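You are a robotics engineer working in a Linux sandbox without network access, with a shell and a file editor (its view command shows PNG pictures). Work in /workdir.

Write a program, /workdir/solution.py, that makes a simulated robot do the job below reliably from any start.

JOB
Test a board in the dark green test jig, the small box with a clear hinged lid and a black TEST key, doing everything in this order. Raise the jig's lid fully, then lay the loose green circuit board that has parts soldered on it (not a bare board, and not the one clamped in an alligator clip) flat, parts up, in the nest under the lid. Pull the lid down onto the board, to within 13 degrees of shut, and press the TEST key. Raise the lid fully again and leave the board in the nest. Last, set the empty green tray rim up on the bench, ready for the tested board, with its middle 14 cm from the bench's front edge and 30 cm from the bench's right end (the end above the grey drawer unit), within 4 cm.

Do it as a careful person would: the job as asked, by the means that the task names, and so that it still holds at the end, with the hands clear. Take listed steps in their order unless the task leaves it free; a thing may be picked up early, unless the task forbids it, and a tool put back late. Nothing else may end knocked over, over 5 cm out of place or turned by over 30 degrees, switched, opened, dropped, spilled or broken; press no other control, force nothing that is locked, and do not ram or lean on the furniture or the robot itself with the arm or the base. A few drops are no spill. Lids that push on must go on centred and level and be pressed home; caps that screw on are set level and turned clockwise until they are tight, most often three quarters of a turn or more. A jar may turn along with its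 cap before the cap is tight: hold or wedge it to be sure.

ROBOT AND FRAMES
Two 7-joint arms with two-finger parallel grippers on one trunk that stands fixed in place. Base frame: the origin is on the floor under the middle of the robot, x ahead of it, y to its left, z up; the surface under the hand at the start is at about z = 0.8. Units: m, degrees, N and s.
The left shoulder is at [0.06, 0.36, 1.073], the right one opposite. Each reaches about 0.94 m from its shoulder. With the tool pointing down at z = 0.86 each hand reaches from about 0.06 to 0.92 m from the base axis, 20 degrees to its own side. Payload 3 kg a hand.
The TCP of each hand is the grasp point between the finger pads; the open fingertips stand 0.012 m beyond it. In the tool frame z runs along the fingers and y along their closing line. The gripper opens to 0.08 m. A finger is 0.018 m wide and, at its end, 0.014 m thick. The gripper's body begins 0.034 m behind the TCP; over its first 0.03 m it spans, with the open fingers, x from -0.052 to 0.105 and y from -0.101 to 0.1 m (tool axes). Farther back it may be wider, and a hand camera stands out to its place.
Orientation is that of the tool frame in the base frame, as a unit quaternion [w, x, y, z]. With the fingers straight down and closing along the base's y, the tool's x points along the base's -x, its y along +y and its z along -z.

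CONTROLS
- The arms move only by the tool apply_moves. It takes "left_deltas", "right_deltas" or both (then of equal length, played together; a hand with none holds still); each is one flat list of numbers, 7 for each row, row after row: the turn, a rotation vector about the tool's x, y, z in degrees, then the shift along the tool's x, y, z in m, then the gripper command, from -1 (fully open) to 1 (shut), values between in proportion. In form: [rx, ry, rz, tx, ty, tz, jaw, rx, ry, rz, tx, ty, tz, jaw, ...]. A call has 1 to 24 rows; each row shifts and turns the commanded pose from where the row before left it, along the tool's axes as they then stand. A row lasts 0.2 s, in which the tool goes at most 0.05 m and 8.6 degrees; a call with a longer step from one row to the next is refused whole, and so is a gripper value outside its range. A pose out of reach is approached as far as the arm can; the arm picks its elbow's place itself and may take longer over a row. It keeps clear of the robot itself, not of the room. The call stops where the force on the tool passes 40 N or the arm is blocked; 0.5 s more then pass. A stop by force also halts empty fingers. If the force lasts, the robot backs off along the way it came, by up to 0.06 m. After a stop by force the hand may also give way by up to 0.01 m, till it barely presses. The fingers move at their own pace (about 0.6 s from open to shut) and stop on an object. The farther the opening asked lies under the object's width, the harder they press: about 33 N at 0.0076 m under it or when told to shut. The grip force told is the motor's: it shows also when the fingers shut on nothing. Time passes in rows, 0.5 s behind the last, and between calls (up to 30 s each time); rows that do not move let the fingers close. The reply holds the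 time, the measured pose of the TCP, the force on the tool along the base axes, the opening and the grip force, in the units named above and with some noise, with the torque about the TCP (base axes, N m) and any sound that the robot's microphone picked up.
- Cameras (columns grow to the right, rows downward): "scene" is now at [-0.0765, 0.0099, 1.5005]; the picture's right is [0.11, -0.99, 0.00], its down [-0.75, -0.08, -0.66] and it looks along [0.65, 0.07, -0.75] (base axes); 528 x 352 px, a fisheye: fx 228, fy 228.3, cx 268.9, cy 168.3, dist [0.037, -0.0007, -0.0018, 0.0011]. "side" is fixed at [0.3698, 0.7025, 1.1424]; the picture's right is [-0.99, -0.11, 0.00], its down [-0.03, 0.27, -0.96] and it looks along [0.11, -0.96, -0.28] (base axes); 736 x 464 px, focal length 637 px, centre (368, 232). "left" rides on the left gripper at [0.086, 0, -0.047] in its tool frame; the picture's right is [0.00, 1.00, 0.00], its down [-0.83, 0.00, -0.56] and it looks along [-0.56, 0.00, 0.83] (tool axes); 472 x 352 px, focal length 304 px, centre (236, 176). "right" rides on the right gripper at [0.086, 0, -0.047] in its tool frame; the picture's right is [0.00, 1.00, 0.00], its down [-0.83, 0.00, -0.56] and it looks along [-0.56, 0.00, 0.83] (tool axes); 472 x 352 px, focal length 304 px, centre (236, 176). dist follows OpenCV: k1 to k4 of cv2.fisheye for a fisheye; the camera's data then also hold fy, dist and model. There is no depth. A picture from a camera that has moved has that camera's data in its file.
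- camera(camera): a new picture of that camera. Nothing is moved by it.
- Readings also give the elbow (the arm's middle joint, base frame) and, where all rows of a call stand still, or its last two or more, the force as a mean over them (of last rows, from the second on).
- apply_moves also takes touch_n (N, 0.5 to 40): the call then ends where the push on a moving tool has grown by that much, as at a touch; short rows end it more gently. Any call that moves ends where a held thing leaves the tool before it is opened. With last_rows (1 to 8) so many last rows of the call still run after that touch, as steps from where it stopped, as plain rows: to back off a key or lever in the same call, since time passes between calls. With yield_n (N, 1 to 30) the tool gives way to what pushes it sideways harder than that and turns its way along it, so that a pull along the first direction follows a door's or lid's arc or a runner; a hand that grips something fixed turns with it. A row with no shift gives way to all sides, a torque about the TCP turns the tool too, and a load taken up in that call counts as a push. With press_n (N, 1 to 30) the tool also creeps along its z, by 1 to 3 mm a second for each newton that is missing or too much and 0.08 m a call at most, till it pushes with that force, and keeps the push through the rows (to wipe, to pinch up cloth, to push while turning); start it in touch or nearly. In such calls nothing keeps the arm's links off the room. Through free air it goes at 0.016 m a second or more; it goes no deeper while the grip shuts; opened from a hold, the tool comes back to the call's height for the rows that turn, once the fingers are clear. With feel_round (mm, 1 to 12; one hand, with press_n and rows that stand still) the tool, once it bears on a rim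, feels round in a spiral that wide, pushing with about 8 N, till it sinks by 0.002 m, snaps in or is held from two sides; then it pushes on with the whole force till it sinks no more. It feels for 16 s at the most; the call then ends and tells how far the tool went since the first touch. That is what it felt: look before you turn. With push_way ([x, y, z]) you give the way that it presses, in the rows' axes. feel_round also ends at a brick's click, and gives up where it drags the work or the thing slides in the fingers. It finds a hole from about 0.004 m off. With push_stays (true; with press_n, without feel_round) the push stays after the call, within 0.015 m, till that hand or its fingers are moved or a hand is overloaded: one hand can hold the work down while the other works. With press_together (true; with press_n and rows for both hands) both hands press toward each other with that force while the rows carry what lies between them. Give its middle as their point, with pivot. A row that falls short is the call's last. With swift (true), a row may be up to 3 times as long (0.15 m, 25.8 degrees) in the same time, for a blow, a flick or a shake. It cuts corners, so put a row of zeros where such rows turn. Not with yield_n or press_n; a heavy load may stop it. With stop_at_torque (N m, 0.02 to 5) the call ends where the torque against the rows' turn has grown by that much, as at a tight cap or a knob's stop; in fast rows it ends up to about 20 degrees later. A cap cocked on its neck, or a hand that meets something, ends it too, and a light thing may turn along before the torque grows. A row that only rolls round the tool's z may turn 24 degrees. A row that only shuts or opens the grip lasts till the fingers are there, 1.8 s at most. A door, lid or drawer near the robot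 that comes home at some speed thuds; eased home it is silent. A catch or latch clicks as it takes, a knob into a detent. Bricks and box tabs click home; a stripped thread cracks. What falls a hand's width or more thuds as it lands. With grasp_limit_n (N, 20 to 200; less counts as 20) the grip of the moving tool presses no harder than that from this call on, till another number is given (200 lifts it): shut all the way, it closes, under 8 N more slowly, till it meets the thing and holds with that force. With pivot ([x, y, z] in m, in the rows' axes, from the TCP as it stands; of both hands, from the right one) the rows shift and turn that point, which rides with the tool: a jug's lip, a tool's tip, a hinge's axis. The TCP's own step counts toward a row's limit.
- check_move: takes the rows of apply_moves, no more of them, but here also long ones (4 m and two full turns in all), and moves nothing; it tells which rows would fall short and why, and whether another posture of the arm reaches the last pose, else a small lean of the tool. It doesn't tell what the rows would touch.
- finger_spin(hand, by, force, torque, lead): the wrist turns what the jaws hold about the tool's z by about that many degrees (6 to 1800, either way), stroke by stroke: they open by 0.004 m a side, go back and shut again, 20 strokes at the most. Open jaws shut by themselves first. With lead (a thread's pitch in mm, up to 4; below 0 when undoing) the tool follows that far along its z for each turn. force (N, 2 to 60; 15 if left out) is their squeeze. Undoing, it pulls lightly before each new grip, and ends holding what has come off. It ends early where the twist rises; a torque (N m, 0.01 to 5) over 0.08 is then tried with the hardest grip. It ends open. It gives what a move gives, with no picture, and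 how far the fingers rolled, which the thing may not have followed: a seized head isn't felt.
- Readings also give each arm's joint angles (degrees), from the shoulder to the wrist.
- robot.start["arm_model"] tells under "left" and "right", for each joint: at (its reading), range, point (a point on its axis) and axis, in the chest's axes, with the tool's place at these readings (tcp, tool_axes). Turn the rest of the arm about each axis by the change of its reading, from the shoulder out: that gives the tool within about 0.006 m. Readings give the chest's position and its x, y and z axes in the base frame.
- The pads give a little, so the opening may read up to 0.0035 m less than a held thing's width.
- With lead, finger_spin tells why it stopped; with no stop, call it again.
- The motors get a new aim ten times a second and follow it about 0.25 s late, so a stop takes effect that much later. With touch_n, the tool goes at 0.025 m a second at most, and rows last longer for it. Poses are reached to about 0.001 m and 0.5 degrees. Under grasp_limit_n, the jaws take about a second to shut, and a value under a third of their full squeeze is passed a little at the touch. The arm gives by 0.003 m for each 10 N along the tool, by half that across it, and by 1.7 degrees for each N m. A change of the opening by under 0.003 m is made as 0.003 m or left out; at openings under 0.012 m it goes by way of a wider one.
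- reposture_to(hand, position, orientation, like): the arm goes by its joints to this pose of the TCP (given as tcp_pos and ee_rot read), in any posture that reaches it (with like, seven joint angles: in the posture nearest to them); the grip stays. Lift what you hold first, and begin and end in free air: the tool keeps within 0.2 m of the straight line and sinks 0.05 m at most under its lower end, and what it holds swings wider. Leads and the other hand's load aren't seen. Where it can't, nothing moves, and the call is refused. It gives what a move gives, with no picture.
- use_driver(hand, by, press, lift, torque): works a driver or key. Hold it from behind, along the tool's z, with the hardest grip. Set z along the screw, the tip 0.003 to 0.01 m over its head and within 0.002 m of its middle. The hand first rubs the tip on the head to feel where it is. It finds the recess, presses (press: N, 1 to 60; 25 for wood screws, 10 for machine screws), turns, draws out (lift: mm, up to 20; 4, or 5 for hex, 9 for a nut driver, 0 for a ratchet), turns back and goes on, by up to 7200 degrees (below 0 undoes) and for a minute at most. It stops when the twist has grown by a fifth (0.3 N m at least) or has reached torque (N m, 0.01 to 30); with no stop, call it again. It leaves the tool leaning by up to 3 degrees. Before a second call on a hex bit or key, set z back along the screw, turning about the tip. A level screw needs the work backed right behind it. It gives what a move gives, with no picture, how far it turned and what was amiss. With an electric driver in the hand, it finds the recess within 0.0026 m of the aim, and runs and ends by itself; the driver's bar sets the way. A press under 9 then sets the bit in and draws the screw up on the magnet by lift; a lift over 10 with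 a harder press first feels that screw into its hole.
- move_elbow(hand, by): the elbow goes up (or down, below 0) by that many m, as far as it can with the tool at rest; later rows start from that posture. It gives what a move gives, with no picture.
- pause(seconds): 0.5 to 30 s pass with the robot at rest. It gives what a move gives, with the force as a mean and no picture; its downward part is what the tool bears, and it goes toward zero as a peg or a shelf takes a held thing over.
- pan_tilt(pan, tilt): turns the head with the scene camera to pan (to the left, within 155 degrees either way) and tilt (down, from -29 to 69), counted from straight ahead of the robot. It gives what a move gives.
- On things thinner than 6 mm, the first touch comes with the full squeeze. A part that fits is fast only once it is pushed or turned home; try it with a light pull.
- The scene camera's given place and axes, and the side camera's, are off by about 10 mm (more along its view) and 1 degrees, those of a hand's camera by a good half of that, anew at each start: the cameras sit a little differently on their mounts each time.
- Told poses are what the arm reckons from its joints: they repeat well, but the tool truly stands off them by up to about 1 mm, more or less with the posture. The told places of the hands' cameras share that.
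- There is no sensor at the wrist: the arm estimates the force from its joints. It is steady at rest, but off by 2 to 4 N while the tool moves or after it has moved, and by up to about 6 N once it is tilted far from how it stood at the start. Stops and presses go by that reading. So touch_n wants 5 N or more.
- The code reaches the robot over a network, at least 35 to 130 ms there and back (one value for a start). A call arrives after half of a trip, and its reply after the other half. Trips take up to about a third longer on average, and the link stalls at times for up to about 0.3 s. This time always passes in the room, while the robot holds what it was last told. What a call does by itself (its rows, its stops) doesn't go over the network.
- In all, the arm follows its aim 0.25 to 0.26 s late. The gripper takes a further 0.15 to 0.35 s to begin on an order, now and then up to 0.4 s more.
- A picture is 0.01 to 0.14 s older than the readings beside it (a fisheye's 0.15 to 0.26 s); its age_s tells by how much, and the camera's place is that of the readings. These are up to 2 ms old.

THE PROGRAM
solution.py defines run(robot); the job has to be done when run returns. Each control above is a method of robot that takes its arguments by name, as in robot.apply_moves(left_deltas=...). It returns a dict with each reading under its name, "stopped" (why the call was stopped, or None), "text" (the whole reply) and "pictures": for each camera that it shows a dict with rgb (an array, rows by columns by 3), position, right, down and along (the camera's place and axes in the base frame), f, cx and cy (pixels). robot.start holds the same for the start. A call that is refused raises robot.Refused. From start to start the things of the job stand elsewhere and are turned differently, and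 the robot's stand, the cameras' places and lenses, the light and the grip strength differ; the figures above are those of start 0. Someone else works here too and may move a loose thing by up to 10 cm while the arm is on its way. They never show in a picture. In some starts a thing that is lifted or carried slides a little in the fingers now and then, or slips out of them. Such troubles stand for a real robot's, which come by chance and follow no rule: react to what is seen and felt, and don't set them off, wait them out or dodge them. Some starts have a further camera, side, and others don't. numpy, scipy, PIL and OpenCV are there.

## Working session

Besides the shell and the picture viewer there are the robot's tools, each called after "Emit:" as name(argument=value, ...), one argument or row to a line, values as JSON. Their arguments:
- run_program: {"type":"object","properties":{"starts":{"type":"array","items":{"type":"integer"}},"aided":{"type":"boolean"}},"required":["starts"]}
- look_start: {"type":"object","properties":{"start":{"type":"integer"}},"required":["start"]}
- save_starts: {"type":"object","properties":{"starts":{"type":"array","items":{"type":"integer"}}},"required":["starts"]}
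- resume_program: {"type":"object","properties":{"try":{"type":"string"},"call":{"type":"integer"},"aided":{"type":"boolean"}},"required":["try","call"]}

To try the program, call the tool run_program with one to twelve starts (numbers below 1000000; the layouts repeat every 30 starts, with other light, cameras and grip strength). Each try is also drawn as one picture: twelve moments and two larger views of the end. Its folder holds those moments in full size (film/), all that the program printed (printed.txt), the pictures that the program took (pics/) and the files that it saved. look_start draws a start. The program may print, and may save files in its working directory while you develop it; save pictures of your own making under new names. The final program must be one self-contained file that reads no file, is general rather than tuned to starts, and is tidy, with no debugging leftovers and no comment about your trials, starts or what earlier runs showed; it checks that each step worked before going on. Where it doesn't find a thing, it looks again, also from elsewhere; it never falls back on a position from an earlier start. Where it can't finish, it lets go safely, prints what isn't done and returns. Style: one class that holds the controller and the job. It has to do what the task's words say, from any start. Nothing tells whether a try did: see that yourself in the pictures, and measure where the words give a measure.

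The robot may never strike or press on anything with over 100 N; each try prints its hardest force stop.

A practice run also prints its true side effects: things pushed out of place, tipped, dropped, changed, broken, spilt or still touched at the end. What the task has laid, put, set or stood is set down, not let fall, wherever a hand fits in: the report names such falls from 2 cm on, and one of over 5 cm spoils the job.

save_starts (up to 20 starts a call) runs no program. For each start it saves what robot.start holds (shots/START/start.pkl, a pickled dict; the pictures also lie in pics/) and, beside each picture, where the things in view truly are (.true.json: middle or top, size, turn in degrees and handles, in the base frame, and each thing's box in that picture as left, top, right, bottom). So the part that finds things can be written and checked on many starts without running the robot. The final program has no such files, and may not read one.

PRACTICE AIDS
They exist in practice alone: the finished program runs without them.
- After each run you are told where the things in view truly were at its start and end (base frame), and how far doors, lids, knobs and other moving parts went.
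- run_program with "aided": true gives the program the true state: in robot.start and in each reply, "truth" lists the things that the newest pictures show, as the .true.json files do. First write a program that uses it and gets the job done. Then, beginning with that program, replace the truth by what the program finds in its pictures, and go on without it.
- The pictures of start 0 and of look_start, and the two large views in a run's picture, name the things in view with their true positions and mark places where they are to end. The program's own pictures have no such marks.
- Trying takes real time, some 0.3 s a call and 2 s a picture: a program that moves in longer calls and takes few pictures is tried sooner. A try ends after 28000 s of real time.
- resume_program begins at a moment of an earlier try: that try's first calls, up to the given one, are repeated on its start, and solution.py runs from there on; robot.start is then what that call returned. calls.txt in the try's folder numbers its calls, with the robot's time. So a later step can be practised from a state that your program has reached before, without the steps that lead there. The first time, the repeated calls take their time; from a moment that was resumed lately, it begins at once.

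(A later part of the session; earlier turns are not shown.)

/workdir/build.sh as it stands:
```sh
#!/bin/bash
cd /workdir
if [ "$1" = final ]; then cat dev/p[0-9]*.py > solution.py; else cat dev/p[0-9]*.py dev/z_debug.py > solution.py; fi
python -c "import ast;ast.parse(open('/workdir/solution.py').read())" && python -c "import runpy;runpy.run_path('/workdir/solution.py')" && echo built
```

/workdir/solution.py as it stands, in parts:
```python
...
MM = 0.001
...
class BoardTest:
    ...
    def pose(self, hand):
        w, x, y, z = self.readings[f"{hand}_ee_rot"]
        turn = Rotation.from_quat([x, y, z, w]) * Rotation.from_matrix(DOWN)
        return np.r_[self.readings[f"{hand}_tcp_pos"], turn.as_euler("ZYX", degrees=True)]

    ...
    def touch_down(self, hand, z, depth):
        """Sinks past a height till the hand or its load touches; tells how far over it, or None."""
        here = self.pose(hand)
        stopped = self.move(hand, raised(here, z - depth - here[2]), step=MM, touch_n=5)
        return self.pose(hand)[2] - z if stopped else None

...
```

```bash
cd /workdir && cat dev/p2_vision.py dev/p3_room.py; cat dev/z_debug.py; cat dev/ed.py
```

```text
# Vision. A view is a picture with its camera's place and the pose of the hand that took it.

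def mounted(shot, mount):
    """The shot with its camera's place corrected by a shift and a turn."""
    view = SimpleNamespace(**vars(shot))
    view.eye = shot.eye + shot.axes @ mount[:3]
    view.axes = shot.axes @ Rotation.from_rotvec(mount[3:]).as_matrix()
    return view


def project(view, points):
    local = (points - view.eye) @ view.axes
    return local[..., :2] / np.maximum(local[..., 2:], MM) * view.f + view.centre


def pad_corners(shots):
    """Pixels of the open pads' inner tips: the pads alone are dark in every shot."""
    zoom, first = 4, 190
    bright = np.max([shot.rgb[first:].max(2) for shot in shots], 0).astype(np.float32)
    bright = cv2.resize(cv2.GaussianBlur(bright, (0, 0), 0.6), None, fx=zoom, fy=zoom)
    dark = bright < (np.percentile(bright, 2) + np.median(bright)) / 2
    dark = cv2.morphologyEx(dark.astype(np.uint8), cv2.MORPH_OPEN, np.ones((21, 21)))
    labels = ndimage.label(dark)[0]
    tips = []
    for side, half in enumerate(np.array_split(labels, 2, axis=1)):
        pad = labels == np.bincount(half[half > 0], minlength=2)[1:].argmax() + 1
        row = np.argmax(pad.sum(1) > 15 * zoom)
        band = pad[row + 2 * zoom:row + 6 * zoom]
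        columns = np.flatnonzero(band.all(0))[3 * zoom:-3 * zoom]
        if len(columns) == 0:
            return None
        inner = band.argmax(1) if side else band.shape[1] - band[:, ::-1].argmax(1)
        tips.append([inner.mean(), pad[:, columns].argmax(0).mean() + first * zoom])
    return np.array(tips) / zoom - 0.5


def fit_mount(shots, otherwise):
    """The least shift and turn of the camera that put the pads where the shots show them."""
    tips = pad_corners(shots)
    if tips is None:
        return otherwise
    pads = shots[0].tcp + PAD_CORNERS @ shots[0].tool.T

    def misfit(mount):
        return np.r_[(project(mounted(shots[0], mount), pads) - tips).ravel() * 5, mount / 0.006]

    fit = least_squares(misfit, np.zeros(6), x_scale=MM)
    return fit.x if fit.cost < 20 else otherwise


def unhidden(view, covers=()):
    """1 where the picture shows the room, 0 behind the fingers and other sets of points."""
    inner = view.opening / MM / 2
    covers = list(covers)
    for side in (-1, 1):
        for box in ((-10, 10, side * (inner - 1), side * (inner + 15), -12, 12),
                    (-12, 12, side * inner, side * (inner + 28), -30, -12)):
            covers.append(view.tcp + corners(box) @ view.tool.T)
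    mask = np.ones(view.rgb.shape[:2], np.uint8)
    for cover in covers:
        cv2.fillConvexPoly(mask, cv2.convexHull(np.rint(project(view, cover)).astype(np.int32)), 0)
    return mask


def rectify(view, image, base, half, step):
    """An image of a view on the plane of a frame: rows run along its x, columns along its y."""
    rows, columns = np.rint(np.asarray(half) / step).astype(int)
    origin = placed(base, [-rows * step, -columns * step, 0]) - view.eye
    plane = np.c_[base.axes[:, 1] * step, base.axes[:, 0] * step, origin]
    lens = np.array([[view.f, 0, view.centre[0]], [0, view.f, view.centre[1]], [0, 0, 1]])
    return cv2.warpPerspective(image, lens @ view.axes.T @ plane, (2 * columns + 1, 2 * rows + 1),
                               flags=cv2.INTER_LINEAR | cv2.WARP_INVERSE_MAP)


def sketch(model, middle, eye, half, step, ground):
    """A model as rectify would show it round a point; both that and the eye in its frame."""
    zoom = 3
    size = 2 * np.rint(half / step).astype(int) + 1
    canvas = np.full((*size * zoom, 3), ground, np.uint8)
    for box, colour in model:
        points = corners(box)
        flat = eye[:2] + (points[:, :2] - eye[:2]) * eye[2] / (eye[2] - points[:, 2:]) - middle[:2]
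        pixels = (((flat / step + size / 2) * zoom - 0.5) * 16).astype(np.int32)[:, ::-1]
        for face, shade in ((pixels, 0.5), (pixels[1::2], 1.0)):
            cv2.fillConvexPoly(canvas, cv2.convexHull(face), [c * shade for c in colour], shift=4)
    small = cv2.resize(canvas, tuple(size[::-1]), interpolation=cv2.INTER_AREA)
    return cv2.GaussianBlur(small, (0, 0), 0.7)


def commonest(colours):
    """The typical colour of the greater part of some pixels, where the ground is of two kinds."""
    bluish = colours[:, 2] > colours[:, 1]
    return np.median(colours[bluish == (bluish.mean() > 0.5)], axis=0)


def tones(rgb, step):
    """Fine detail of brightness, and greenness: light, shade and the ground change them least."""
    red, green, blue = np.log(rgb.astype(np.float32) + 12).transpose(2, 0, 1)
    light = (red + green + blue) / 3
    detail = light - cv2.GaussianBlur(light, (0, 0), 6 * MM / step)
    return np.dstack([detail, green - np.maximum(red, blue)])


def bounds(model):
    """The middle of a model's footprint and its half sizes, with a margin."""
    points = np.vstack([corners(box) for box, _ in model])[:, :2]
    half = np.ptp(points, axis=0) / 2
    return np.r_[points.min(0) + half, 0], half * 1.08 + 1.5 * MM


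def summit(values, index):
    """How far a parabola's top lies from the largest of some values."""
    if not 0 < index < len(values) - 1:
        return 0.0
    left, middle, right = values[index - 1:index + 2]
    return 0.5 * (right - left) / max(2 * middle - left - right, 1e-9)


def match(view, model, guess, reach, turns, step, covers=()):
    """The frame, shifted by up to reach and turned by one of turns, that fits a view best."""
    middle, half = bounds(model)
    half, slack = np.rint(half / step) * step, int(np.ceil(reach / step))
    mask = unhidden(view, covers)
    scores, places = [], []
    for turn in turns:
        base = frame(placed(guess, middle), guess.yaw + turn)
        image = rectify(view, view.rgb, base, half + slack * step, step)
        seen = rectify(view, mask, base, half + slack * step, step) > 0
        rim = seen.copy()
        rim[slack + 2:-slack - 2, slack + 2:-slack - 2] = False
        if seen.mean() < 0.2:
            scores.append(-1.0)
            places.append(base.at)
            continue
        ground = commonest(image[rim if rim.any() else seen])
        image[~seen] = ground
        drawn = sketch(model, middle, within(base, view.eye) + middle, half, step, ground)
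        if reach < half.max() / 4:
            drawn[~seen[slack:-slack, slack:-slack]] = ground
        field = cv2.matchTemplate(tones(image, step), tones(drawn, step), cv2.TM_CCOEFF_NORMED)
        row, column = np.unravel_index(field.argmax(), field.shape)
        peak = np.array([row + summit(field[:, column], row), column + summit(field[row], column)])
        scores.append(float(field.max()))
        places.append(placed(base, [*(peak - slack) * step, 0]))
    best = int(np.argmax(scores))
    yaw = guess.yaw + np.interp(best + summit(scores, best), range(len(turns)), turns)
    fit = frame(places[best] - about("z", yaw) @ middle, yaw)
    fit.score, fit.eye = scores[best], view.eye
    fit.seen = rectify(view, mask, frame(places[best], yaw), half, step).mean()
    return fit


def locate(view, model, guess, reach, span, covers=()):
    """Finds a model within reach (m) and span (degrees) of a guess, coarsely, then finely."""
    step = bounds(model)[1].max() / 30
    coarse = match(view, model, guess, reach, np.arange(-span, span + 1, 6.0), step, covers)
    return match(view, model, coarse, 3 * step, np.linspace(-4.5, 4.5, 7), step / 3, covers)


def triangulate(first, second):
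    """Where the lines of sight of two fits of one thing cross, and by how much they miss."""
    ways = np.c_[first.at - first.eye, second.eye - second.at]
    along = np.linalg.lstsq(ways, second.eye - first.eye, rcond=None)[0]
    near, far = first.eye + along[0] * ways[:, 0], second.eye - along[1] * ways[:, 1]
    return (near + far) / 2, float(np.linalg.norm(near - far))


def lid_angle(view, jig):
    """The lid's angle, from where on its arc the black tab shows."""
    red, green, _ = np.log(cv2.GaussianBlur(view.rgb.astype(np.float32), (0, 0), 0.8) + 12).transpose(2, 0, 1)
    light = red + 3 * np.maximum(green - red, 0)
    angles, contrasts = np.arange(-8, LID_OPEN + 7), []
    for angle in angles:
        tab = lid_tab(jig, angle, 72.7 * MM)
        across = np.cross(tab - view.eye, jig.axes[:, 1])
        across /= np.linalg.norm(across)

        def shade(sideways, lengthways):
            spots = np.array(list(product(sideways, lengthways))) @ [jig.axes[:, 1], across]
            pixels = project(view, tab + spots * MM)
            return ndimage.map_coordinates(light, pixels.T[::-1], order=1, mode="nearest").mean()

        wide, long = np.linspace(-9, 9, 7), np.linspace(-5, 5, 7)
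        round_it = [shade([-15], long), shade([15], long), shade(wide, [-9]), shade(wide, [9])]
        contrasts.append(min(round_it) + np.mean(round_it) - 2 * shade(wide, long))
    best = int(np.argmax(contrasts))
    return float(angles[best]) if contrasts[best] > 0.5 else None


def display_text(view, jig, margin):
    face = SimpleNamespace(at=placed(jig, DISPLAY), axes=jig.axes @ about("y", 90))
    return rectify(view, view.rgb, face, np.array([8, 24]) * MM + margin, 0.5 * MM)[..., 2].copy()


# Maps of the bench, with rows along x and columns along y.

def hues(rgb):
    """Log ratios of red and of blue to green, and the brightness."""
    smooth = cv2.GaussianBlur(rgb.astype(np.float32), (0, 0), 0.8)
    red, green, blue = np.log(smooth + 12).transpose(2, 0, 1)
    return red - green, blue - green, smooth.max(2)


def is_wood(rgb):
    red, blue, bright = hues(rgb)
    return (red > 0.05) & (red < 0.7) & (blue < np.where(bright > 230, -0.25, -0.4)) & (bright > 45)


def on_map(view, z, mask):
    return rectify(view, mask.astype(np.uint8), frame([*MAP_MIDDLE, z], 0), MAP_HALF, CELL) > 0


def cells(points):
    return (np.asarray(points)[..., :2] - MAP_MIDDLE + MAP_HALF) / CELL


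def spots(mask, z):
    """The places of a map's marked cells."""
    flat = np.argwhere(mask) * CELL + MAP_MIDDLE - MAP_HALF
    return np.c_[flat, np.full(len(flat), z)]


def lookup(chart, points):
    return ndimage.map_coordinates(chart, cells(points).T, order=0, mode="nearest")


def paint(chart, base, box, value):
    outline = cells(placed(base, corners(box)))[:, ::-1]
    cv2.fillConvexPoly(chart, cv2.convexHull(np.rint(outline).astype(np.int32)), value)


def patches(view, kind):
    """The middles of a view's greenish patches that may be a kind of thing."""
    red, blue, _ = hues(view.rgb)
    middles = []
    for limit in kind.reds:
        green = on_map(view, kind.z, (red < limit) & (blue < kind.blue) & (unhidden(view) > 0))
        green = ndimage.binary_opening(ndimage.binary_closing(green, np.ones((3, 3))), np.ones((4, 4)))
        labels = ndimage.label(green)[0]
        for label, area in enumerate(np.bincount(labels.ravel()) * (CELL * 100) ** 2):
            if label and kind.cm2[0] < area < kind.cm2[1]:
                patch = spots(labels == label, kind.z)
                middle = (patch.min(0) + patch.max(0)) / 2
                if all(apart(middle, other) > 8 * MM for other in middles):
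                    middles.append(middle)
    return middles


def sightings(views, kind):
    """Good fits of a kind of thing in some views, the best first."""
    middle, half = bounds(kind.model)
    fits = [locate(view, kind.model, frame(patch - middle, 0), 0.7 * half.max(), 180)
            for view in views for patch in patches(view, kind)]
    fits = [fit for fit in fits if fit.score > kind.score and fit.seen > 0.9]
    return sorted(fits, key=lambda fit: -fit.score)


def heights(views):
    """How high things stand: where several views look through a spot and none sees the ground.

    Ground is wood and all that is blue or green: the mat, the boards and the tray.
    """
    frames = [unhidden(view) for view in views]
    grounds = [cv2.erode((is_wood(view.rgb) | (hues(view.rgb)[0] < -0.25)) * mask, np.ones((5, 5)))
               for view, mask in zip(views, frames)]
    top = np.full(2 * np.rint(MAP_HALF / CELL).astype(int) + 1, BENCH_Z, np.float32)
    for z in BENCH_Z + np.arange(2, 80, 4) * MM:
        seen = np.sum([on_map(view, z, mask) for view, mask in zip(views, frames)], 0)
        free = np.any([on_map(view, z, mask) for view, mask in zip(views, grounds)], 0)
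        top[(seen >= 3) & ~free] = z
    return ndimage.maximum_filter(top, 3)


def on_level(view, pixels, z):
    """Where the lines of sight through some pixels meet a level plane."""
    ways = np.c_[(pixels - view.centre) / view.f, np.ones(len(pixels))] @ view.axes.T
    return view.eye + ways * (z - view.eye[2]) / ways[:, 2:]


def bench_corner(view):
    """The bench's front right corner as far as a view shows wood, and whether that is all."""
    wood, blue = is_wood(view.rgb), hues(view.rgb)[1]
    if wood.mean() < 0.1:
        return None, False
    wood = ndimage.binary_opening(wood & (blue < 0.55 * np.median(blue[wood])), np.ones((5, 5)))
    labels = ndimage.label(wood)[0]
    bench = labels == np.bincount(labels[labels > 0], minlength=2)[1:].argmax() + 1
    columns = np.flatnonzero(bench.sum(0) > 40)
    if len(columns) < 40:
        return None, False
    tops = bench.argmax(0)[columns]
    rows = np.flatnonzero(bench.sum(1) > 40)
    rows = rows[rows > np.median(tops) + 10][:100]
    if len(rows) < 20:
        return None, False
    lefts = bench.argmax(1)[rows]
    front, end = (cv2.fitLine(on_level(view, pixels, BENCH_Z)[:, :2] / MM, cv2.DIST_L1, 0, 0.01, 0.01).ravel()
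                  for pixels in (np.c_[columns, tops - 0.5], np.c_[lefts - 0.5, rows]))
    along = np.linalg.solve(np.c_[front[:2], -end[:2]], end[2:] - front[2:])[0]
    yaw = wrap(np.degrees(np.arctan2(front[1], front[0])) + 90, 180)
    whole = min(np.median(tops), np.median(lefts)) > 8 and abs(front[:2] @ end[:2]) < 0.1
    return frame([*(front[2:] + along * front[:2]) * MM, BENCH_Z], yaw), whole


def hand_points(opening):
    """Points of the hand that must stay clear; the fingertips may meet low things."""
    inner = opening / MM / 2
    fingers = [(-10, 10, side * inner, side * (inner + 16), -34, -8) for side in (-1, 1)]
    return np.vstack([lattice(box) for box in HAND_BOXES + fingers])


def clearance(chart, pose, points):
    """The least height of some points of the tool over what is mapped under them."""
    points = pose[:3] + points @ attitude(pose).T
    return float((points[:, 2] - lookup(chart, points)).min())


def board_grasps(board):
    """Ways to pinch the board, the surest first: by its socket, or across its long edges.

    All of them keep the fingers off the slide switch.
    """
    socket = dict(kind="socket", opening=15 * MM, squeeze=0.0, width=6.3 * MM, press=0.0)
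    edges = dict(kind="edges", opening=36 * MM, squeeze=18 * MM, width=21.8 * MM, press=1 * MM)
    ways = [(socket, turn, tilt, [-10 * MM, SOCKET_Y, 2 * MM])
            for turn, tilt in ((0, -13), (0, -19), (180, 13), (180, 22))]
    for tilt, turn in product((10, 20, -10, 28, -18), (90, -90)):
        if tilt * turn > 0:
            ways.append((edges, turn, tilt, [0, -4 * MM, 0]))
        elif abs(tilt) > 15:
            ways.append((edges, turn, tilt, [0, -13.5 * MM, 0]))
    return [SimpleNamespace(**kind, turn=turn, way=(kind["kind"], turn, tilt),
                            pose=tip_at(placed(board, touch), board.yaw + turn, tilt))
            for kind, turn, tilt, touch in ways]


def tray_grasps(tray):
    """Ways to pinch a wall of the tray at its middle, clear of its floor."""
    walls = [(0, [0, side * 33.7 * MM, 6.5 * MM]) for side in (-1, 1)]
    walls += [(90, [side * 48.7 * MM, 0, 6.5 * MM]) for side in (-1, 1)]
    tips = np.array([0, 0, 12]) * MM
    return [pose_with(tips, placed(tray, wall), wrap(tray.yaw + turn, 180), 0) for turn, wall in walls]


# ---- development wrapper ----
import pickle, sys, functools, time as _time
np.set_printoptions(precision=4, suppress=True, linewidth=200)
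_LOG = None
def _log(*a):
    print(*a, file=_LOG, flush=True)
def _fmt(x):
    if isinstance(x, SimpleNamespace):
        if hasattr(x, "rgb"): return "view"
        if hasattr(x, "way"): return f"grasp{x.way} {getattr(x,'hand','')} direct={getattr(x,'direct','')} goal={_fmt(getattr(x,'goal',None))}"
        if hasattr(x, "yaw"): return f"<{x.at[0]:.4f} {x.at[1]:.4f} {x.at[2]:.4f} y{x.yaw:.1f}" + (f" s{x.score:.2f}" if hasattr(x, "score") else "") + ">"
    if isinstance(x, np.ndarray): return "arr" if x.size > 7 else str(np.round(x, 4))
    if isinstance(x, (list, tuple)): return "[" + ",".join(_fmt(i) for i in x[:5]) + "]"
    if isinstance(x, float): return f"{x:.4f}"
    if isinstance(x, dict): return "{}"
    return str(x)[:60]
_TRUTH = {}
_DATA = []
_DEPTH = [0]
_SELF = []
def _truth():
    out = []
    for n, k in (("finished circuit board", "B"), ("test jig nest", "N"), ("test jig lid", "L"), ("green pass tray", "T")):
        t = _TRUTH.get(n)
        if t and t.get("_fresh"):
            p = t.get("centre") or t.get("top")
            out.append(f"{k}=" + (f"{t.get('now')}" if k == "L" else f"{p} y{t.get('yaw','')} t{t.get('tilt','')}"))
    return " ".join(out)
def _trace(owner, name, is_method=True):
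    f = getattr(owner, name) if is_method else owner[name]
    @functools.wraps(f)
    def g(*a, **k):
        args = a[1:] if is_method else ()
        if is_method: _log("  " * _DEPTH[0] + f"> {name} " + " ".join(_fmt(x) for x in args))
        _DEPTH[0] += 1
        try:
            r = f(*a, **k)
        finally:
            _DEPTH[0] -= 1
        if r is not None or not is_method or name in ("pick_board", "refind_board", "touch_down", "board_on_jig"):
            _log("  " * _DEPTH[0] + f"< {name} {_fmt(r)}")
        return r
    if is_method: setattr(owner, name, g)
    else: owner[name] = g
for _n in ("find_jig inspect_jig swing_lid press_key board_on_jig find_board refind_board map_room plan_grasp pick_board "
           "carry put_board seat_board find_corner find_tray set_tray touch_down withdraw reopen_jig release bed_board shed").split():
    if hasattr(BoardTest, _n): _trace(BoardTest, _n)
for _n in "sightings lid_angle triangulate bench_corner".split():
    _trace(globals(), _n, False)
_match = match
def match(view, model, guess, reach, turns, step, covers=()):
    r = _match(view, model, guess, reach, turns, step, covers)
    if len(turns) == 1: _log("  " * _DEPTH[0] + f"  match1 {len(model)} {_fmt(r)} d={np.round((r.at-guess.at)[:2]*1000,1)}")
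    return r
_call = BoardTest.call
_N = [0]
def call(self, control, **k):
    r = _call(self, control, **k)
    _N[0] += 1
    for t in _TRUTH.values(): t["_fresh"] = False
    for t in r.get("truth") or []:
        if isinstance(t, dict): _TRUTH[t["name"]] = dict(t, _fresh=True)
    if control == "camera":
        _log("  " * _DEPTH[0] + f"  #{_N[0]} cam {k['camera']} i={len(_DATA)} {_truth()}")
    else:
        h = k.get("hand") or ("left" if "left_deltas" in k else "right")
        extra = [l for l in r["text"].split("\n") if l.split(":")[0] not in r and "truth" not in l and len(l) < 200]
        p = self.pose(h)
        opts = {a: b for a, b in k.items() if a in ("touch_n", "grasp_limit_n", "press_n", "yield_n")}
        _log("  " * _DEPTH[0] + f"  #{_N[0]} t{r.get('clock',0):.0f} {control[:5]} {h[0]} {p[0]:.4f} {p[1]:.4f} {p[2]:.4f} {np.round(p[3:]).astype(int)} o{self.opening(h)*1000:.1f}/{self.readings[h+'_finger_force']:.0f} "
             f"F{np.round(self.readings[h+'_ft_force']).astype(int)} q{np.round(self.readings[h+'_joint angles']).astype(int)} {opts or ''} {('STOP ' + str(r['stopped'])[:90]) if r['stopped'] else ''} {extra or ''} {r.get('sound','')}")
    return r
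BoardTest.call = call
_shoot = BoardTest.shoot
def shoot(self, hand):
    s = _shoot(self, hand)
    _DATA.append(SimpleNamespace(**vars(s), hand=hand, mount=self.mounts[hand].copy(), jig=getattr(self, "jig", None), truth={n: dict(t) for n, t in _TRUTH.items()}))
    return s
BoardTest.shoot = shoot
_reach = BoardTest.in_reach
def in_reach(self, hand, *way):
    r = _reach(self, hand, *way); _N[0] += 1
    if not r: _log("  " * _DEPTH[0] + f"  out of reach {hand} {_fmt(way[-1])}")
    return r
BoardTest.in_reach = in_reach
def run(robot):
    global _LOG
    _LOG = open("log.txt", "w")
    job = BoardTest(robot)
    try:
        job.run()
    finally:
        _log("mounts", {h: np.round(m * 1000, 1) for h, m in job.mounts.items()}, "cpu", _time.process_time())
        pickle.dump(dict(shots=_DATA, room=job.room, bare=job.bare), open("data.pkl", "wb"))
_mt = cv2.matchTemplate
def _mt2(a, b, m):
    r = _mt(a, b, m)
    if a.ndim == 2: _log("    display corr", round(float(r.max()), 2))
    return r
cv2.matchTemplate = _mt2

BIAS = 0
_put = BoardTest.put_board
def put_board(self, board, grasp):
    if grasp.direct and BIAS:
        rng = np.random.default_rng(int(self.readings["clock"] * 1000))
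        a = rng.uniform(0, 360); d = about("z", a) @ [BIAS * MM, 0, 0]; y = rng.uniform(-8, 8)
        _log("  display BIAS", np.round(d * 1000, 1), round(y, 1))
        grasp.goal = frame(grasp.goal.at + d, grasp.goal.yaw + y)
    return _put(self, board, grasp)
BoardTest.put_board = put_board

DROP = 2
_carry = BoardTest.carry
_DROPPED = []
def carry(self, hand, goal, load):
    rng = np.random.default_rng(int(self.readings["clock"] * 1000))
    start = self.pose(hand)
    if DROP == 1 and hand == "right" and apart(goal, self.jig.at) < 0.03:
        x0 = rng.uniform(-0.095, -0.072)
        test = lambda p: within(self.jig, p[:3])[0] + 0.004 > x0 and abs(within(self.jig, p[:3])[1]) < 0.06
    elif DROP == 2 and hand == "left":
        x0 = rng.uniform(0.064, 0.088)
        test = lambda p: start[0] - p[0] > x0
    else:
        test = None
    if not test or _DROPPED:
        return _carry(self, hand, goal, load)
    _DROPPED.append(x0)
    def move(hand, *way, **k):
        del self.move
        way = subdivide(way, 0.002); n = next(i for i, p in enumerate(way) if test(p))
        self.move(hand, *way[:n:5], way[n], **k)
        _log("  display DROP", np.round(within(self.jig, self.pose(hand)[:3]) * 1000))
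        o = self.openings[hand]; self.grip(hand, o + 0.02)
        return "dropped"
    self.move = move
    return _carry(self, hand, goal, load)
BoardTest.carry = carry
def sub(p,*pairs):
    p='/workdir/dev/'+{0:'p0_head',1:'p1_geom',2:'p2_vision',3:'p3_room',4:'p4_job'}.get(p,p)+'.py'
    s=open(p).read()
    for a,b in pairs:
        if isinstance(a,tuple): a=s[s.index(a[0]):s.index(a[1],s.index(a[0]))]
        assert a in s,a
        s=s.replace(a,b)
    open(p,'w').write(s)
```

```bash
cd /workdir && sed -i 's/^DROP = 2/DROP = 0/' dev/z_debug.py && python - <<'E'
from dev.ed import sub
sub(4,
("over = self.touch_down(hand, pose[2], 5 * MM)\n        if over is None or over > (3.5","over = self.touch_down(hand, pose[2], (5 if doubts else 9) * MM)\n        if over is None or over > (3.5"),
("for _ in range(18):","for _ in range(26):"),
("except (RuntimeError, self.robot.Refused) as trouble:","except (RuntimeError, ValueError, cv2.error, self.robot.Refused) as trouble:"),
)
E
python -c "import numpy as np; print(np.linalg.LinAlgError.__mro__)"; ./build.sh final && wc solution.py && awk 'length>110' solution.py | wc -l; grep -n "DROP\|_log\|truth\|open(" solution.py; ls runs | tail -3
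```

```text
(<class 'numpy.linalg.LinAlgError'>, <class 'ValueError'>, <class 'Exception'>, <class 'BaseException'>, <class 'object'>)
built
 1149  6351 51785 solution.py
0
029_start4
029_start8
029_start9
```

Emit:
run_program(
  starts=[240,241,242,243,244,245,246,247,248,249,250,251],
  aided=false,
)

```text
start 240: the program ran to its end; ended at 235 s after 137 calls; force stops 0; side effects: none; picture: runs/030_start240/film.png
truly, at the start (base frame, m): test jig lid middle [0.645, -0.16, 0.851], turned to -0.0 degrees (shut 0.0, open 100.0); finished circuit board middle [0.64, 0.15, 0.805], turned -90.0 degrees; test jig nest top [0.646, -0.16, 0.841], turned -90.0 degrees; test key middle [0.58, -0.195, 0.822], slid to -0.0 (shut 0.0, open 0.002); green pass tray middle [0.465, -0.118, 0.807], turned -78.0 degrees; workbench middle [0.75, 0.35, 0.4], turned -90.0 degrees; reflow hot plate middle [0.66, 0.03, 0.836], turned -90.0 degrees; hot plate switch middle [0.592, -0.008, 0.83], turned to -12.0 degrees (shut -12.0, open 12.0); board test jig cord middle [0.635, -0.314, 0.818]; board test jig plug middle [0.635, -0.438, 0.838], turned -180.0 degrees; antistatic brush middle [0.568, 0.035, 0.808], turned -90.0 degrees; alligator clip lever middle [0.676, 0.238, 0.863], turned to -0.1 degrees (shut 0.0, open 22.0); alligator clip middle [0.684, 0.238, 0.86], turned to 0.0 degrees (shut 0.0, open 90.0); board test jig middle [0.635, -0.16, 0.827], turned -90.0 degrees; cleaner lid middle [0.894, 0.0, 0.899], turned to -0.0 degrees (shut 0.0, open 105.0); reflow hot plate plug middle [0.745, -0.438, 0.838], turned 180.0 degrees
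truly, at the end (base frame, m): test jig lid middle [0.692, -0.159, 0.887], turned to 99.9 degrees (shut 0.0, open 100.0); finished circuit board middle [0.65, -0.159, 0.843], turned -88.0 degrees; test jig nest top [0.649, -0.16, 0.841], turned -89.0 degrees; test key middle [0.584, -0.196, 0.822], slid to -0.0 (shut 0.0, open 0.002); green pass tray middle [0.437, -0.199, 0.807], turned -78.0 degrees; workbench middle [0.75, 0.35, 0.4], turned -90.0 degrees; soldering iron middle [0.627, 0.409, 0.939], turned 4.0 degrees; board test jig plug middle [0.635, -0.438, 0.838], turned 180.0 degrees; iron rest middle [0.657, 0.452, 0.899], turned -90.0 degrees; prototype circuit board middle [0.633, 0.354, 0.851], turned -88.0 degrees; bare circuit board middle [0.581, 0.347, 0.803], turned 90.0 degrees; iron cord middle [0.636, 0.686, 0.851]; board test jig cord middle [0.637, -0.315, 0.818]; tweezers arm middle [0.619, 0.284, 0.807], turned to -0.0 degrees (shut 0.0, open 2.0); tweezers middle [0.617, 0.285, 0.804], turned -90.0 degrees; helping hands bar middle [0.706, 0.298, 0.867], turned to 0.0 degrees (shut 0.0, open 35.0)
truly, parts that move: test jig lid turns from 0 (shut) to 100 (open) degrees: -0 at the start, -0 to 100 on the way, 99.9 at the end; test key slides from 0 (shut) to 2 (open) mm: -0 at the start, -0 to 1.5 on the way, -0 at the end; hot plate switch turns from -12 (shut) to 12 (open) degrees: -12 at the start, -12 to -12 on the way, -12 at the end; alligator clip lever turns from 0 (shut) to 22 (open) degrees: -0.1 at the start, -0.1 to -0.1 on the way, -0.1 at the end; alligator clip turns from 0 (shut) to 90 (open) degrees: 0 at the start, 0 to 0 on the way, 0 at the end; cleaner lid turns from 0 (shut) to 105 (open) degrees: -0 at the start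, -0 to -0 on the way, -0 at the end; cleaner start key slides from 0 (shut) to 2 (open) mm: -0 at the start, -0 to -0 on the way, -0 at the end; syringe plunger slides from 0 (shut) to 27 (open) mm: 0 at the start, 0 to 0 on the way, 0 at the end
The board is tested and lies in the open jig; the tray stands ready.

start 241: the program ran to its end; ended at 281 s after 162 calls; force stops 0; side effects: none; picture: runs/030_start241/film.png
truly, at the start (base frame, m): test jig lid middle [0.695, -0.11, 0.851], turned to -0.0 degrees (shut 0.0, open 100.0); finished circuit board middle [0.69, 0.2, 0.805], turned -90.0 degrees; test jig nest top [0.696, -0.11, 0.841], turned -90.0 degrees; test key middle [0.63, -0.145, 0.822], slid to -0.0 (shut 0.0, open 0.002); green pass tray middle [0.483, -0.049, 0.807], turned -53.0 degrees; workbench middle [0.8, 0.4, 0.4], turned -90.0 degrees; hot plate switch middle [0.642, 0.042, 0.83], turned to -12.0 degrees (shut -12.0, open 12.0); antistatic brush middle [0.618, 0.085, 0.808], turned -90.0 degrees; reflow hot plate middle [0.71, 0.08, 0.836], turned -90.0 degrees; board test jig plug middle [0.685, -0.388, 0.838], turned 180.0 degrees; board test jig cord middle [0.685, -0.265, 0.818]; alligator clip lever middle [0.726, 0.288, 0.863], turned to -0.1 degrees (shut 0.0, open 22.0); alligator clip middle [0.734, 0.288, 0.86], turned to 0.0 degrees (shut 0.0, open 90.0); board test jig middle [0.685, -0.11, 0.827], turned -90.0 degrees; tweezers middle [0.667, 0.335, 0.804], turned -90.0 degrees; tweezers arm middle [0.669, 0.334, 0.807], turned to -0.0 degrees (shut 0.0, open 2.0)
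truly, at the end (base frame, m): test jig lid middle [0.742, -0.113, 0.887], turned to 100.0 degrees (shut 0.0, open 100.0); finished circuit board middle [0.7, -0.113, 0.843], turned -92.0 degrees; test jig nest top [0.699, -0.112, 0.841], turned -92.0 degrees; test key middle [0.632, -0.145, 0.822], slid to -0.0 (shut 0.0, open 0.002); green pass tray middle [0.488, -0.148, 0.807], turned -54.0 degrees; workbench middle [0.8, 0.4, 0.4], turned -90.0 degrees; soldering iron middle [0.677, 0.458, 0.939], turned 4.0 degrees; prototype circuit board middle [0.683, 0.404, 0.851], turned -88.0 degrees; bare circuit board middle [0.632, 0.397, 0.803], turned 90.0 degrees; iron rest middle [0.707, 0.502, 0.899], turned -90.0 degrees; board test jig plug middle [0.685, -0.388, 0.838], turned 180.0 degrees; tweezers arm middle [0.669, 0.334, 0.807], turned to -0.0 degrees (shut 0.0, open 2.0); syringe plunger middle [0.701, 0.378, 0.817], slid to 0.0 (shut 0.0, open 0.027); tweezers middle [0.667, 0.335, 0.804], turned -90.0 degrees; solder paste syringe middle [0.7, 0.322, 0.815], turned -90.0 degrees; helping hands bar middle [0.756, 0.348, 0.867], turned to 0.0 degrees (shut 0.0, open 35.0)
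truly, parts that move: test jig lid turns from 0 (shut) to 100 (open) degrees: -0 at the start, -0 to 100 on the way, 100 at the end; test key slides from 0 (shut) to 2 (open) mm: -0 at the start, -0 to 1.5 on the way, -0 at the end; hot plate switch turns from -12 (shut) to 12 (open) degrees: -12 at the start, -12 to -12 on the way, -12 at the end; alligator clip lever turns from 0 (shut) to 22 (open) degrees: -0.1 at the start, -0.1 to -0.1 on the way, -0.1 at the end; alligator clip turns from 0 (shut) to 90 (open) degrees: 0 at the start, 0 to 0 on the way, 0 at the end; tweezers arm turns from 0 (shut) to 2 (open) degrees: -0 at the start, -0 to -0 on the way, -0 at the end; alligator clip lever turns from -3 (shut) to 22 (open) degrees: -0.2 at the start, -0.2 to -0.2 on the way, -0.2 at the end; cleaner start key slides from 0 (shut) to 2 (open) mm: -0 at the start, -0 to -0 on the way, -0 at the end
The board is tested and lies in the open jig; the tray stands ready.

start 242: the program ran to its end; ended at 355 s after 240 calls; force stops 0; side effects: none; picture: runs/030_start242/film.png
truly, at the start (base frame, m): test jig lid middle [0.645, -0.06, 0.851], turned to -0.0 degrees (shut 0.0, open 100.0); finished circuit board middle [0.64, 0.25, 0.805], turned -90.0 degrees; test jig nest top [0.646, -0.06, 0.841], turned -90.0 degrees; test key middle [0.58, -0.095, 0.822], slid to -0.0 (shut 0.0, open 0.002); green pass tray middle [0.47, 0.017, 0.807], turned 178.0 degrees; workbench middle [0.75, 0.45, 0.4], turned -90.0 degrees; board test jig plug middle [0.635, -0.338, 0.838], turned 180.0 degrees; hot plate switch middle [0.592, 0.092, 0.83], turned to -12.0 degrees (shut -12.0, open 12.0); antistatic brush middle [0.568, 0.135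, 0.808], turned -90.0 degrees; board test jig cord middle [0.635, -0.215, 0.818]; reflow hot plate middle [0.66, 0.13, 0.836], turned -90.0 degrees; alligator clip lever middle [0.676, 0.338, 0.863], turned to -0.1 degrees (shut 0.0, open 22.0); alligator clip middle [0.684, 0.338, 0.86], turned to 0.0 degrees (shut 0.0, open 90.0); reflow hot plate plug middle [0.745, -0.338, 0.838], turned 180.0 degrees; tweezers middle [0.617, 0.385, 0.804], turned -90.0 degrees; tweezers arm middle [0.619, 0.384, 0.807], turned to -0.0 degrees (shut 0.0, open 2.0)
truly, at the end (base frame, m): test jig lid middle [0.689, -0.061, 0.887], turned to 99.5 degrees (shut 0.0, open 100.0); finished circuit board middle [0.647, -0.06, 0.843], turned -91.0 degrees; test jig nest top [0.646, -0.06, 0.841], turned -91.0 degrees; green pass tray middle [0.454, -0.114, 0.807], turned 178.0 degrees; workbench middle [0.75, 0.45, 0.4], turned -90.0 degrees; soldering iron middle [0.627, 0.508, 0.939], turned 4.0 degrees; iron rest middle [0.657, 0.552, 0.899], turned -90.0 degrees; board test jig plug middle [0.635, -0.338, 0.838], turned 180.0 degrees; alligator clip lever middle [0.676, 0.338, 0.863], turned to -0.1 degrees (shut 0.0, open 22.0); solder paste syringe middle [0.65, 0.372, 0.815], turned -90.0 degrees; helping hands bar middle [0.706, 0.398, 0.867], turned to 0.0 degrees (shut 0.0, open 35.0); alligator clip middle [0.684, 0.338, 0.86], turned to 0.0 degrees (shut 0.0, open 90.0); helping hands stand middle [0.715, 0.392, 0.833], turned -90.0 degrees; silicone work mat middle [0.71, 0.45, 0.806], turned -90.0 degrees; reflow hot plate plug middle [0.745, -0.338, 0.838], turned 180.0 degrees
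truly, parts that move: test jig lid turns from 0 (shut) to 100 (open) degrees: -0 at the start, -0 to 100 on the way, 99.5 at the end; test key slides from 0 (shut) to 2 (open) mm: -0 at the start, -0 to 1.5 on the way, -0 at the end; hot plate switch turns from -12 (shut) to 12 (open) degrees: -12 at the start, -12 to -12 on the way, -12 at the end; alligator clip lever turns from 0 (shut) to 22 (open) degrees: -0.1 at the start, -0.1 to -0.1 on the way, -0.1 at the end; alligator clip turns from 0 (shut) to 90 (open) degrees: 0 at the start, 0 to 0 on the way, 0 at the end; tweezers arm turns from 0 (shut) to 2 (open) degrees: -0 at the start, -0 to -0 on the way, -0 at the end; alligator clip lever turns from -3 (shut) to 22 (open) degrees: -0.2 at the start, -0.2 to -0.2 on the way, -0.2 at the end; cleaner start key slides from 0 (shut) to 2 (open) mm: -0 at the start, -0 to -0 on the way, -0 at the end
The board is tested and lies in the open jig; the tray stands ready.

start 243: the program ran to its end; ended at 248 s after 146 calls; force stops 0; side effects: none; picture: runs/030_start243/film.png
truly, at the start (base frame, m): test jig lid middle [0.645, -0.06, 0.851], turned to -0.0 degrees (shut 0.0, open 100.0); finished circuit board middle [0.64, 0.25, 0.805], turned -90.0 degrees; test jig nest top [0.646, -0.06, 0.841], turned -90.0 degrees; green pass tray middle [0.45, 0.016, 0.807], turned 11.0 degrees; workbench middle [0.75, 0.45, 0.4], turned -90.0 degrees; board test jig plug middle [0.635, -0.338, 0.838], turned -180.0 degrees; hot plate switch middle [0.592, 0.092, 0.83], turned to -12.0 degrees (shut -12.0, open 12.0); antistatic brush middle [0.568, 0.135, 0.808], turned -90.0 degrees; reflow hot plate plug middle [0.745, -0.338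, 0.838], turned 180.0 degrees; reflow hot plate middle [0.66, 0.13, 0.836], turned -90.0 degrees; alligator clip lever middle [0.676, 0.338, 0.863], turned to -0.1 degrees (shut 0.0, open 22.0); board test jig cord middle [0.635, -0.214, 0.818]; alligator clip middle [0.684, 0.338, 0.86], turned to 0.0 degrees (shut 0.0, open 90.0); tweezers middle [0.617, 0.385, 0.804], turned -90.0 degrees; tweezers arm middle [0.619, 0.384, 0.807], turned to -0.0 degrees (shut 0.0, open 2.0); ultrasonic cleaner plug middle [0.855, -0.338, 0.838], turned -180.0 degrees
truly, at the end (base frame, m): test jig lid middle [0.691, -0.063, 0.887], turned to 99.9 degrees (shut 0.0, open 100.0); finished circuit board middle [0.648, -0.063, 0.843], turned -92.0 degrees; test jig nest top [0.648, -0.062, 0.841], turned -92.0 degrees; green pass tray middle [0.439, -0.104, 0.807], turned 10.0 degrees; workbench middle [0.75, 0.45, 0.4], turned -90.0 degrees; soldering iron middle [0.627, 0.509, 0.939], turned 4.0 degrees; iron rest middle [0.657, 0.552, 0.899], turned -90.0 degrees; board test jig plug middle [0.635, -0.338, 0.838], turned -180.0 degrees; alligator clip lever middle [0.676, 0.338, 0.863], turned to -0.1 degrees (shut 0.0, open 22.0); helping hands bar middle [0.706, 0.398, 0.867], turned to 0.0 degrees (shut 0.0, open 35.0); alligator clip middle [0.684, 0.338, 0.86], turned to 0.0 degrees (shut 0.0, open 90.0); helping hands stand middle [0.715, 0.392, 0.833], turned -90.0 degrees; silicone work mat middle [0.71, 0.45, 0.806], turned -90.0 degrees
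truly, parts that move: test jig lid turns from 0 (shut) to 100 (open) degrees: -0 at the start, -0 to 100 on the way, 99.9 at the end; hot plate switch turns from -12 (shut) to 12 (open) degrees: -12 at the start, -12 to -12 on the way, -12 at the end; alligator clip lever turns from 0 (shut) to 22 (open) degrees: -0.1 at the start, -0.1 to -0.1 on the way, -0.1 at the end; alligator clip turns from 0 (shut) to 90 (open) degrees: 0 at the start, 0 to 0 on the way, 0 at the end; tweezers arm turns from 0 (shut) to 2 (open) degrees: -0 at the start, -0 to -0 on the way, -0 at the end; alligator clip lever turns from -3 (shut) to 22 (open) degrees: -0.2 at the start, -0.2 to -0.2 on the way, -0.2 at the end; test key slides from 0 (shut) to 2 (open) mm: -0 at the start, -0 to 1.5 on the way, -0 at the end; cleaner start key slides from 0 (shut) to 2 (open) mm: -0 at the start, -0 to -0 on the way, -0 at the end
The board is tested and lies in the open jig; the tray stands ready.

start 244: the program ran to its end; ended at 246 s after 146 calls; force stops 0; side effects: none; picture: runs/030_start244/film.png
truly, at the start (base frame, m): test jig lid middle [0.595, -0.11, 0.851], turned to -0.0 degrees (shut 0.0, open 100.0); finished circuit board middle [0.59, 0.2, 0.805], turned -90.0 degrees; test jig nest top [0.596, -0.11, 0.841], turned -90.0 degrees; test key middle [0.53, -0.145, 0.822], slid to -0.0 (shut 0.0, open 0.002); green pass tray middle [0.381, -0.061, 0.807], turned 147.0 degrees; workbench middle [0.7, 0.4, 0.4], turned -90.0 degrees; board test jig plug middle [0.585, -0.388, 0.838], turned -180.0 degrees; board test jig cord middle [0.585, -0.264, 0.818]; reflow hot plate plug middle [0.695, -0.388, 0.838], turned 180.0 degrees; alligator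 clip lever middle [0.626, 0.288, 0.863], turned to -0.1 degrees (shut 0.0, open 22.0); alligator clip middle [0.634, 0.288, 0.86], turned to 0.0 degrees (shut 0.0, open 90.0); board test jig middle [0.585, -0.11, 0.827], turned -90.0 degrees; helping hands bar middle [0.656, 0.348, 0.867], turned to 0.0 degrees (shut 0.0, open 35.0); soldering iron middle [0.577, 0.459, 0.939], turned 4.0 degrees; reflow hot plate cord middle [0.7, -0.147, 0.81]; alligator clip lever middle [0.607, 0.401, 0.858], turned to -0.2 degrees (shut -3.0, open 22.0)
truly, at the end (base frame, m): test jig lid middle [0.641, -0.106, 0.887], turned to 99.2 degrees (shut 0.0, open 100.0); finished circuit board middle [0.599, -0.106, 0.843], turned -89.0 degrees; test jig nest top [0.598, -0.107, 0.841], turned -89.0 degrees; green pass tray middle [0.388, -0.146, 0.807], turned 148.0 degrees; workbench middle [0.7, 0.4, 0.4], turned -90.0 degrees; soldering iron middle [0.577, 0.459, 0.939], turned 4.0 degrees; prototype circuit board middle [0.583, 0.404, 0.851], turned -88.0 degrees; iron rest middle [0.607, 0.502, 0.899], turned -90.0 degrees; board test jig plug middle [0.585, -0.388, 0.838], turned 180.0 degrees; bare circuit board middle [0.531, 0.397, 0.803], turned 90.0 degrees; helping hands bar middle [0.656, 0.348, 0.867], turned to 0.0 degrees (shut 0.0, open 35.0); solder paste syringe middle [0.6, 0.322, 0.815], turned -90.0 degrees; reflow hot plate plug middle [0.695, -0.388, 0.838], turned 180.0 degrees; board test jig cord middle [0.587, -0.263, 0.819]; iron cord middle [0.586, 0.736, 0.851]; silicone work mat middle [0.66, 0.4, 0.806], turned -90.0 degrees
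truly, parts that move: test jig lid turns from 0 (shut) to 100 (open) degrees: -0 at the start, -0 to 100 on the way, 99.2 at the end; test key slides from 0 (shut) to 2 (open) mm: -0 at the start, -0 to 1.5 on the way, -0 at the end; alligator clip lever turns from 0 (shut) to 22 (open) degrees: -0.1 at the start, -0.1 to -0.1 on the way, -0.1 at the end; alligator clip turns from 0 (shut) to 90 (open) degrees: 0 at the start, 0 to 0 on the way, 0 at the end; helping hands bar turns from 0 (shut) to 35 (open) degrees: 0 at the start, 0 to 0 on the way, 0 at the end; alligator clip lever turns from -3 (shut) to 22 (open) degrees: -0.2 at the start, -0.2 to -0.2 on the way, -0.2 at the end; alligator clip lever turns from -3 (shut) to 22 (open) degrees: -0.2 at the start, -0.2 to -0.2 on the way, -0.2 at the end; hot plate switch turns from -12 (shut) to 12 (open) degrees: -12 at the start, -12 to -12 on the way, -12 at the end
The board is tested and lies in the open jig; the tray stands ready.

start 245: the program ran to its end; ended at 254 s after 159 calls; force stops 0; side effects: none; picture: runs/030_start245/film.png
truly, at the start (base frame, m): test jig lid middle [0.645, -0.11, 0.851], turned to -0.0 degrees (shut 0.0, open 100.0); finished circuit board middle [0.64, 0.2, 0.805], turned -90.0 degrees; test jig nest top [0.646, -0.11, 0.841], turned -90.0 degrees; test key middle [0.58, -0.145, 0.822], slid to -0.0 (shut 0.0, open 0.002); green pass tray middle [0.467, -0.053, 0.807], turned 45.0 degrees; workbench middle [0.75, 0.4, 0.4], turned -90.0 degrees; reflow hot plate middle [0.66, 0.08, 0.836], turned -90.0 degrees; hot plate switch middle [0.592, 0.042, 0.83], turned to -12.0 degrees (shut -12.0, open 12.0); antistatic brush middle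 [0.568, 0.085, 0.808], turned -90.0 degrees; alligator clip lever middle [0.676, 0.288, 0.863], turned to -0.1 degrees (shut 0.0, open 22.0); alligator clip middle [0.684, 0.288, 0.86], turned to 0.0 degrees (shut 0.0, open 90.0); board test jig cord middle [0.635, -0.264, 0.818]; board test jig middle [0.635, -0.11, 0.827], turned -90.0 degrees; board test jig plug middle [0.635, -0.388, 0.838], turned -180.0 degrees; helping hands bar middle [0.706, 0.348, 0.867], turned to 0.0 degrees (shut 0.0, open 35.0); cleaner lid middle [0.894, 0.05, 0.899], turned to -0.0 degrees (shut 0.0, open 105.0)
truly, at the end (base frame, m): test jig lid middle [0.694, -0.111, 0.887], turned to 99.6 degrees (shut 0.0, open 100.0); finished circuit board middle [0.652, -0.111, 0.843], turned -90.0 degrees; test jig nest top [0.651, -0.111, 0.841], turned -90.0 degrees; test key middle [0.585, -0.145, 0.822], slid to -0.0 (shut 0.0, open 0.002); green pass tray middle [0.439, -0.149, 0.807], turned 45.0 degrees; workbench middle [0.75, 0.4, 0.4], turned -90.0 degrees; soldering iron middle [0.627, 0.459, 0.939], turned 4.0 degrees; iron rest middle [0.657, 0.502, 0.899], turned -90.0 degrees; board test jig plug middle [0.635, -0.388, 0.838], turned -180.0 degrees; tweezers arm middle [0.619, 0.334, 0.807], turned to -0.0 degrees (shut 0.0, open 2.0); tweezers middle [0.617, 0.335, 0.804], turned -90.0 degrees; helping hands bar middle [0.706, 0.348, 0.867], turned to 0.0 degrees (shut 0.0, open 35.0); solder paste syringe middle [0.65, 0.322, 0.815], turned -90.0 degrees; alligator clip lever middle [0.676, 0.288, 0.863], turned to -0.1 degrees (shut 0.0, open 22.0); alligator clip middle [0.684, 0.288, 0.86], turned to 0.0 degrees (shut 0.0, open 90.0); board test jig cord middle [0.637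, -0.265, 0.817]
truly, parts that move: test jig lid turns from 0 (shut) to 100 (open) degrees: -0 at the start, -0 to 100 on the way, 99.6 at the end; test key slides from 0 (shut) to 2 (open) mm: -0 at the start, -0 to 1.5 on the way, -0 at the end; hot plate switch turns from -12 (shut) to 12 (open) degrees: -12 at the start, -12 to -12 on the way, -12 at the end; alligator clip lever turns from 0 (shut) to 22 (open) degrees: -0.1 at the start, -0.1 to -0.1 on the way, -0.1 at the end; alligator clip turns from 0 (shut) to 90 (open) degrees: 0 at the start, 0 to 0 on the way, 0 at the end; helping hands bar turns from 0 (shut) to 35 (open) degrees: 0 at the start, 0 to 0 on the way, 0 at the end; cleaner lid turns from 0 (shut) to 105 (open) degrees: -0 at the start, -0 to -0 on the way, -0 at the end; syringe plunger slides from 0 (shut) to 27 (open) mm: 0 at the start, 0 to 0 on the way, 0 at the end
The board is tested and lies in the open jig; the tray stands ready.

start 246: the program ran to its end; ended at 254 s after 145 calls; force stops 0; side effects: none; picture: runs/030_start246/film.png
truly, at the start (base frame, m): test jig lid middle [0.645, -0.06, 0.851], turned to -0.0 degrees (shut 0.0, open 100.0); finished circuit board middle [0.64, 0.25, 0.805], turned -90.0 degrees; test jig nest top [0.646, -0.06, 0.841], turned -90.0 degrees; test key middle [0.58, -0.095, 0.822], slid to -0.0 (shut 0.0, open 0.002); green pass tray middle [0.435, 0.067, 0.807], turned 112.0 degrees; workbench middle [0.75, 0.45, 0.4], turned -90.0 degrees; alligator clip lever middle [0.676, 0.338, 0.863], turned to -0.1 degrees (shut 0.0, open 22.0); alligator clip middle [0.684, 0.338, 0.86], turned to 0.0 degrees (shut 0.0, open 90.0); helping hands bar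 middle [0.706, 0.398, 0.867], turned to 0.0 degrees (shut 0.0, open 35.0); board test jig plug middle [0.635, -0.338, 0.838], turned 180.0 degrees; soldering iron middle [0.627, 0.508, 0.939], turned 4.0 degrees; board test jig cord middle [0.635, -0.215, 0.818]; reflow hot plate middle [0.66, 0.13, 0.836], turned -90.0 degrees; alligator clip lever middle [0.657, 0.451, 0.858], turned to -0.2 degrees (shut -3.0, open 22.0); tweezers middle [0.617, 0.385, 0.804], turned -90.0 degrees; solder paste syringe middle [0.65, 0.372, 0.815], turned -90.0 degrees
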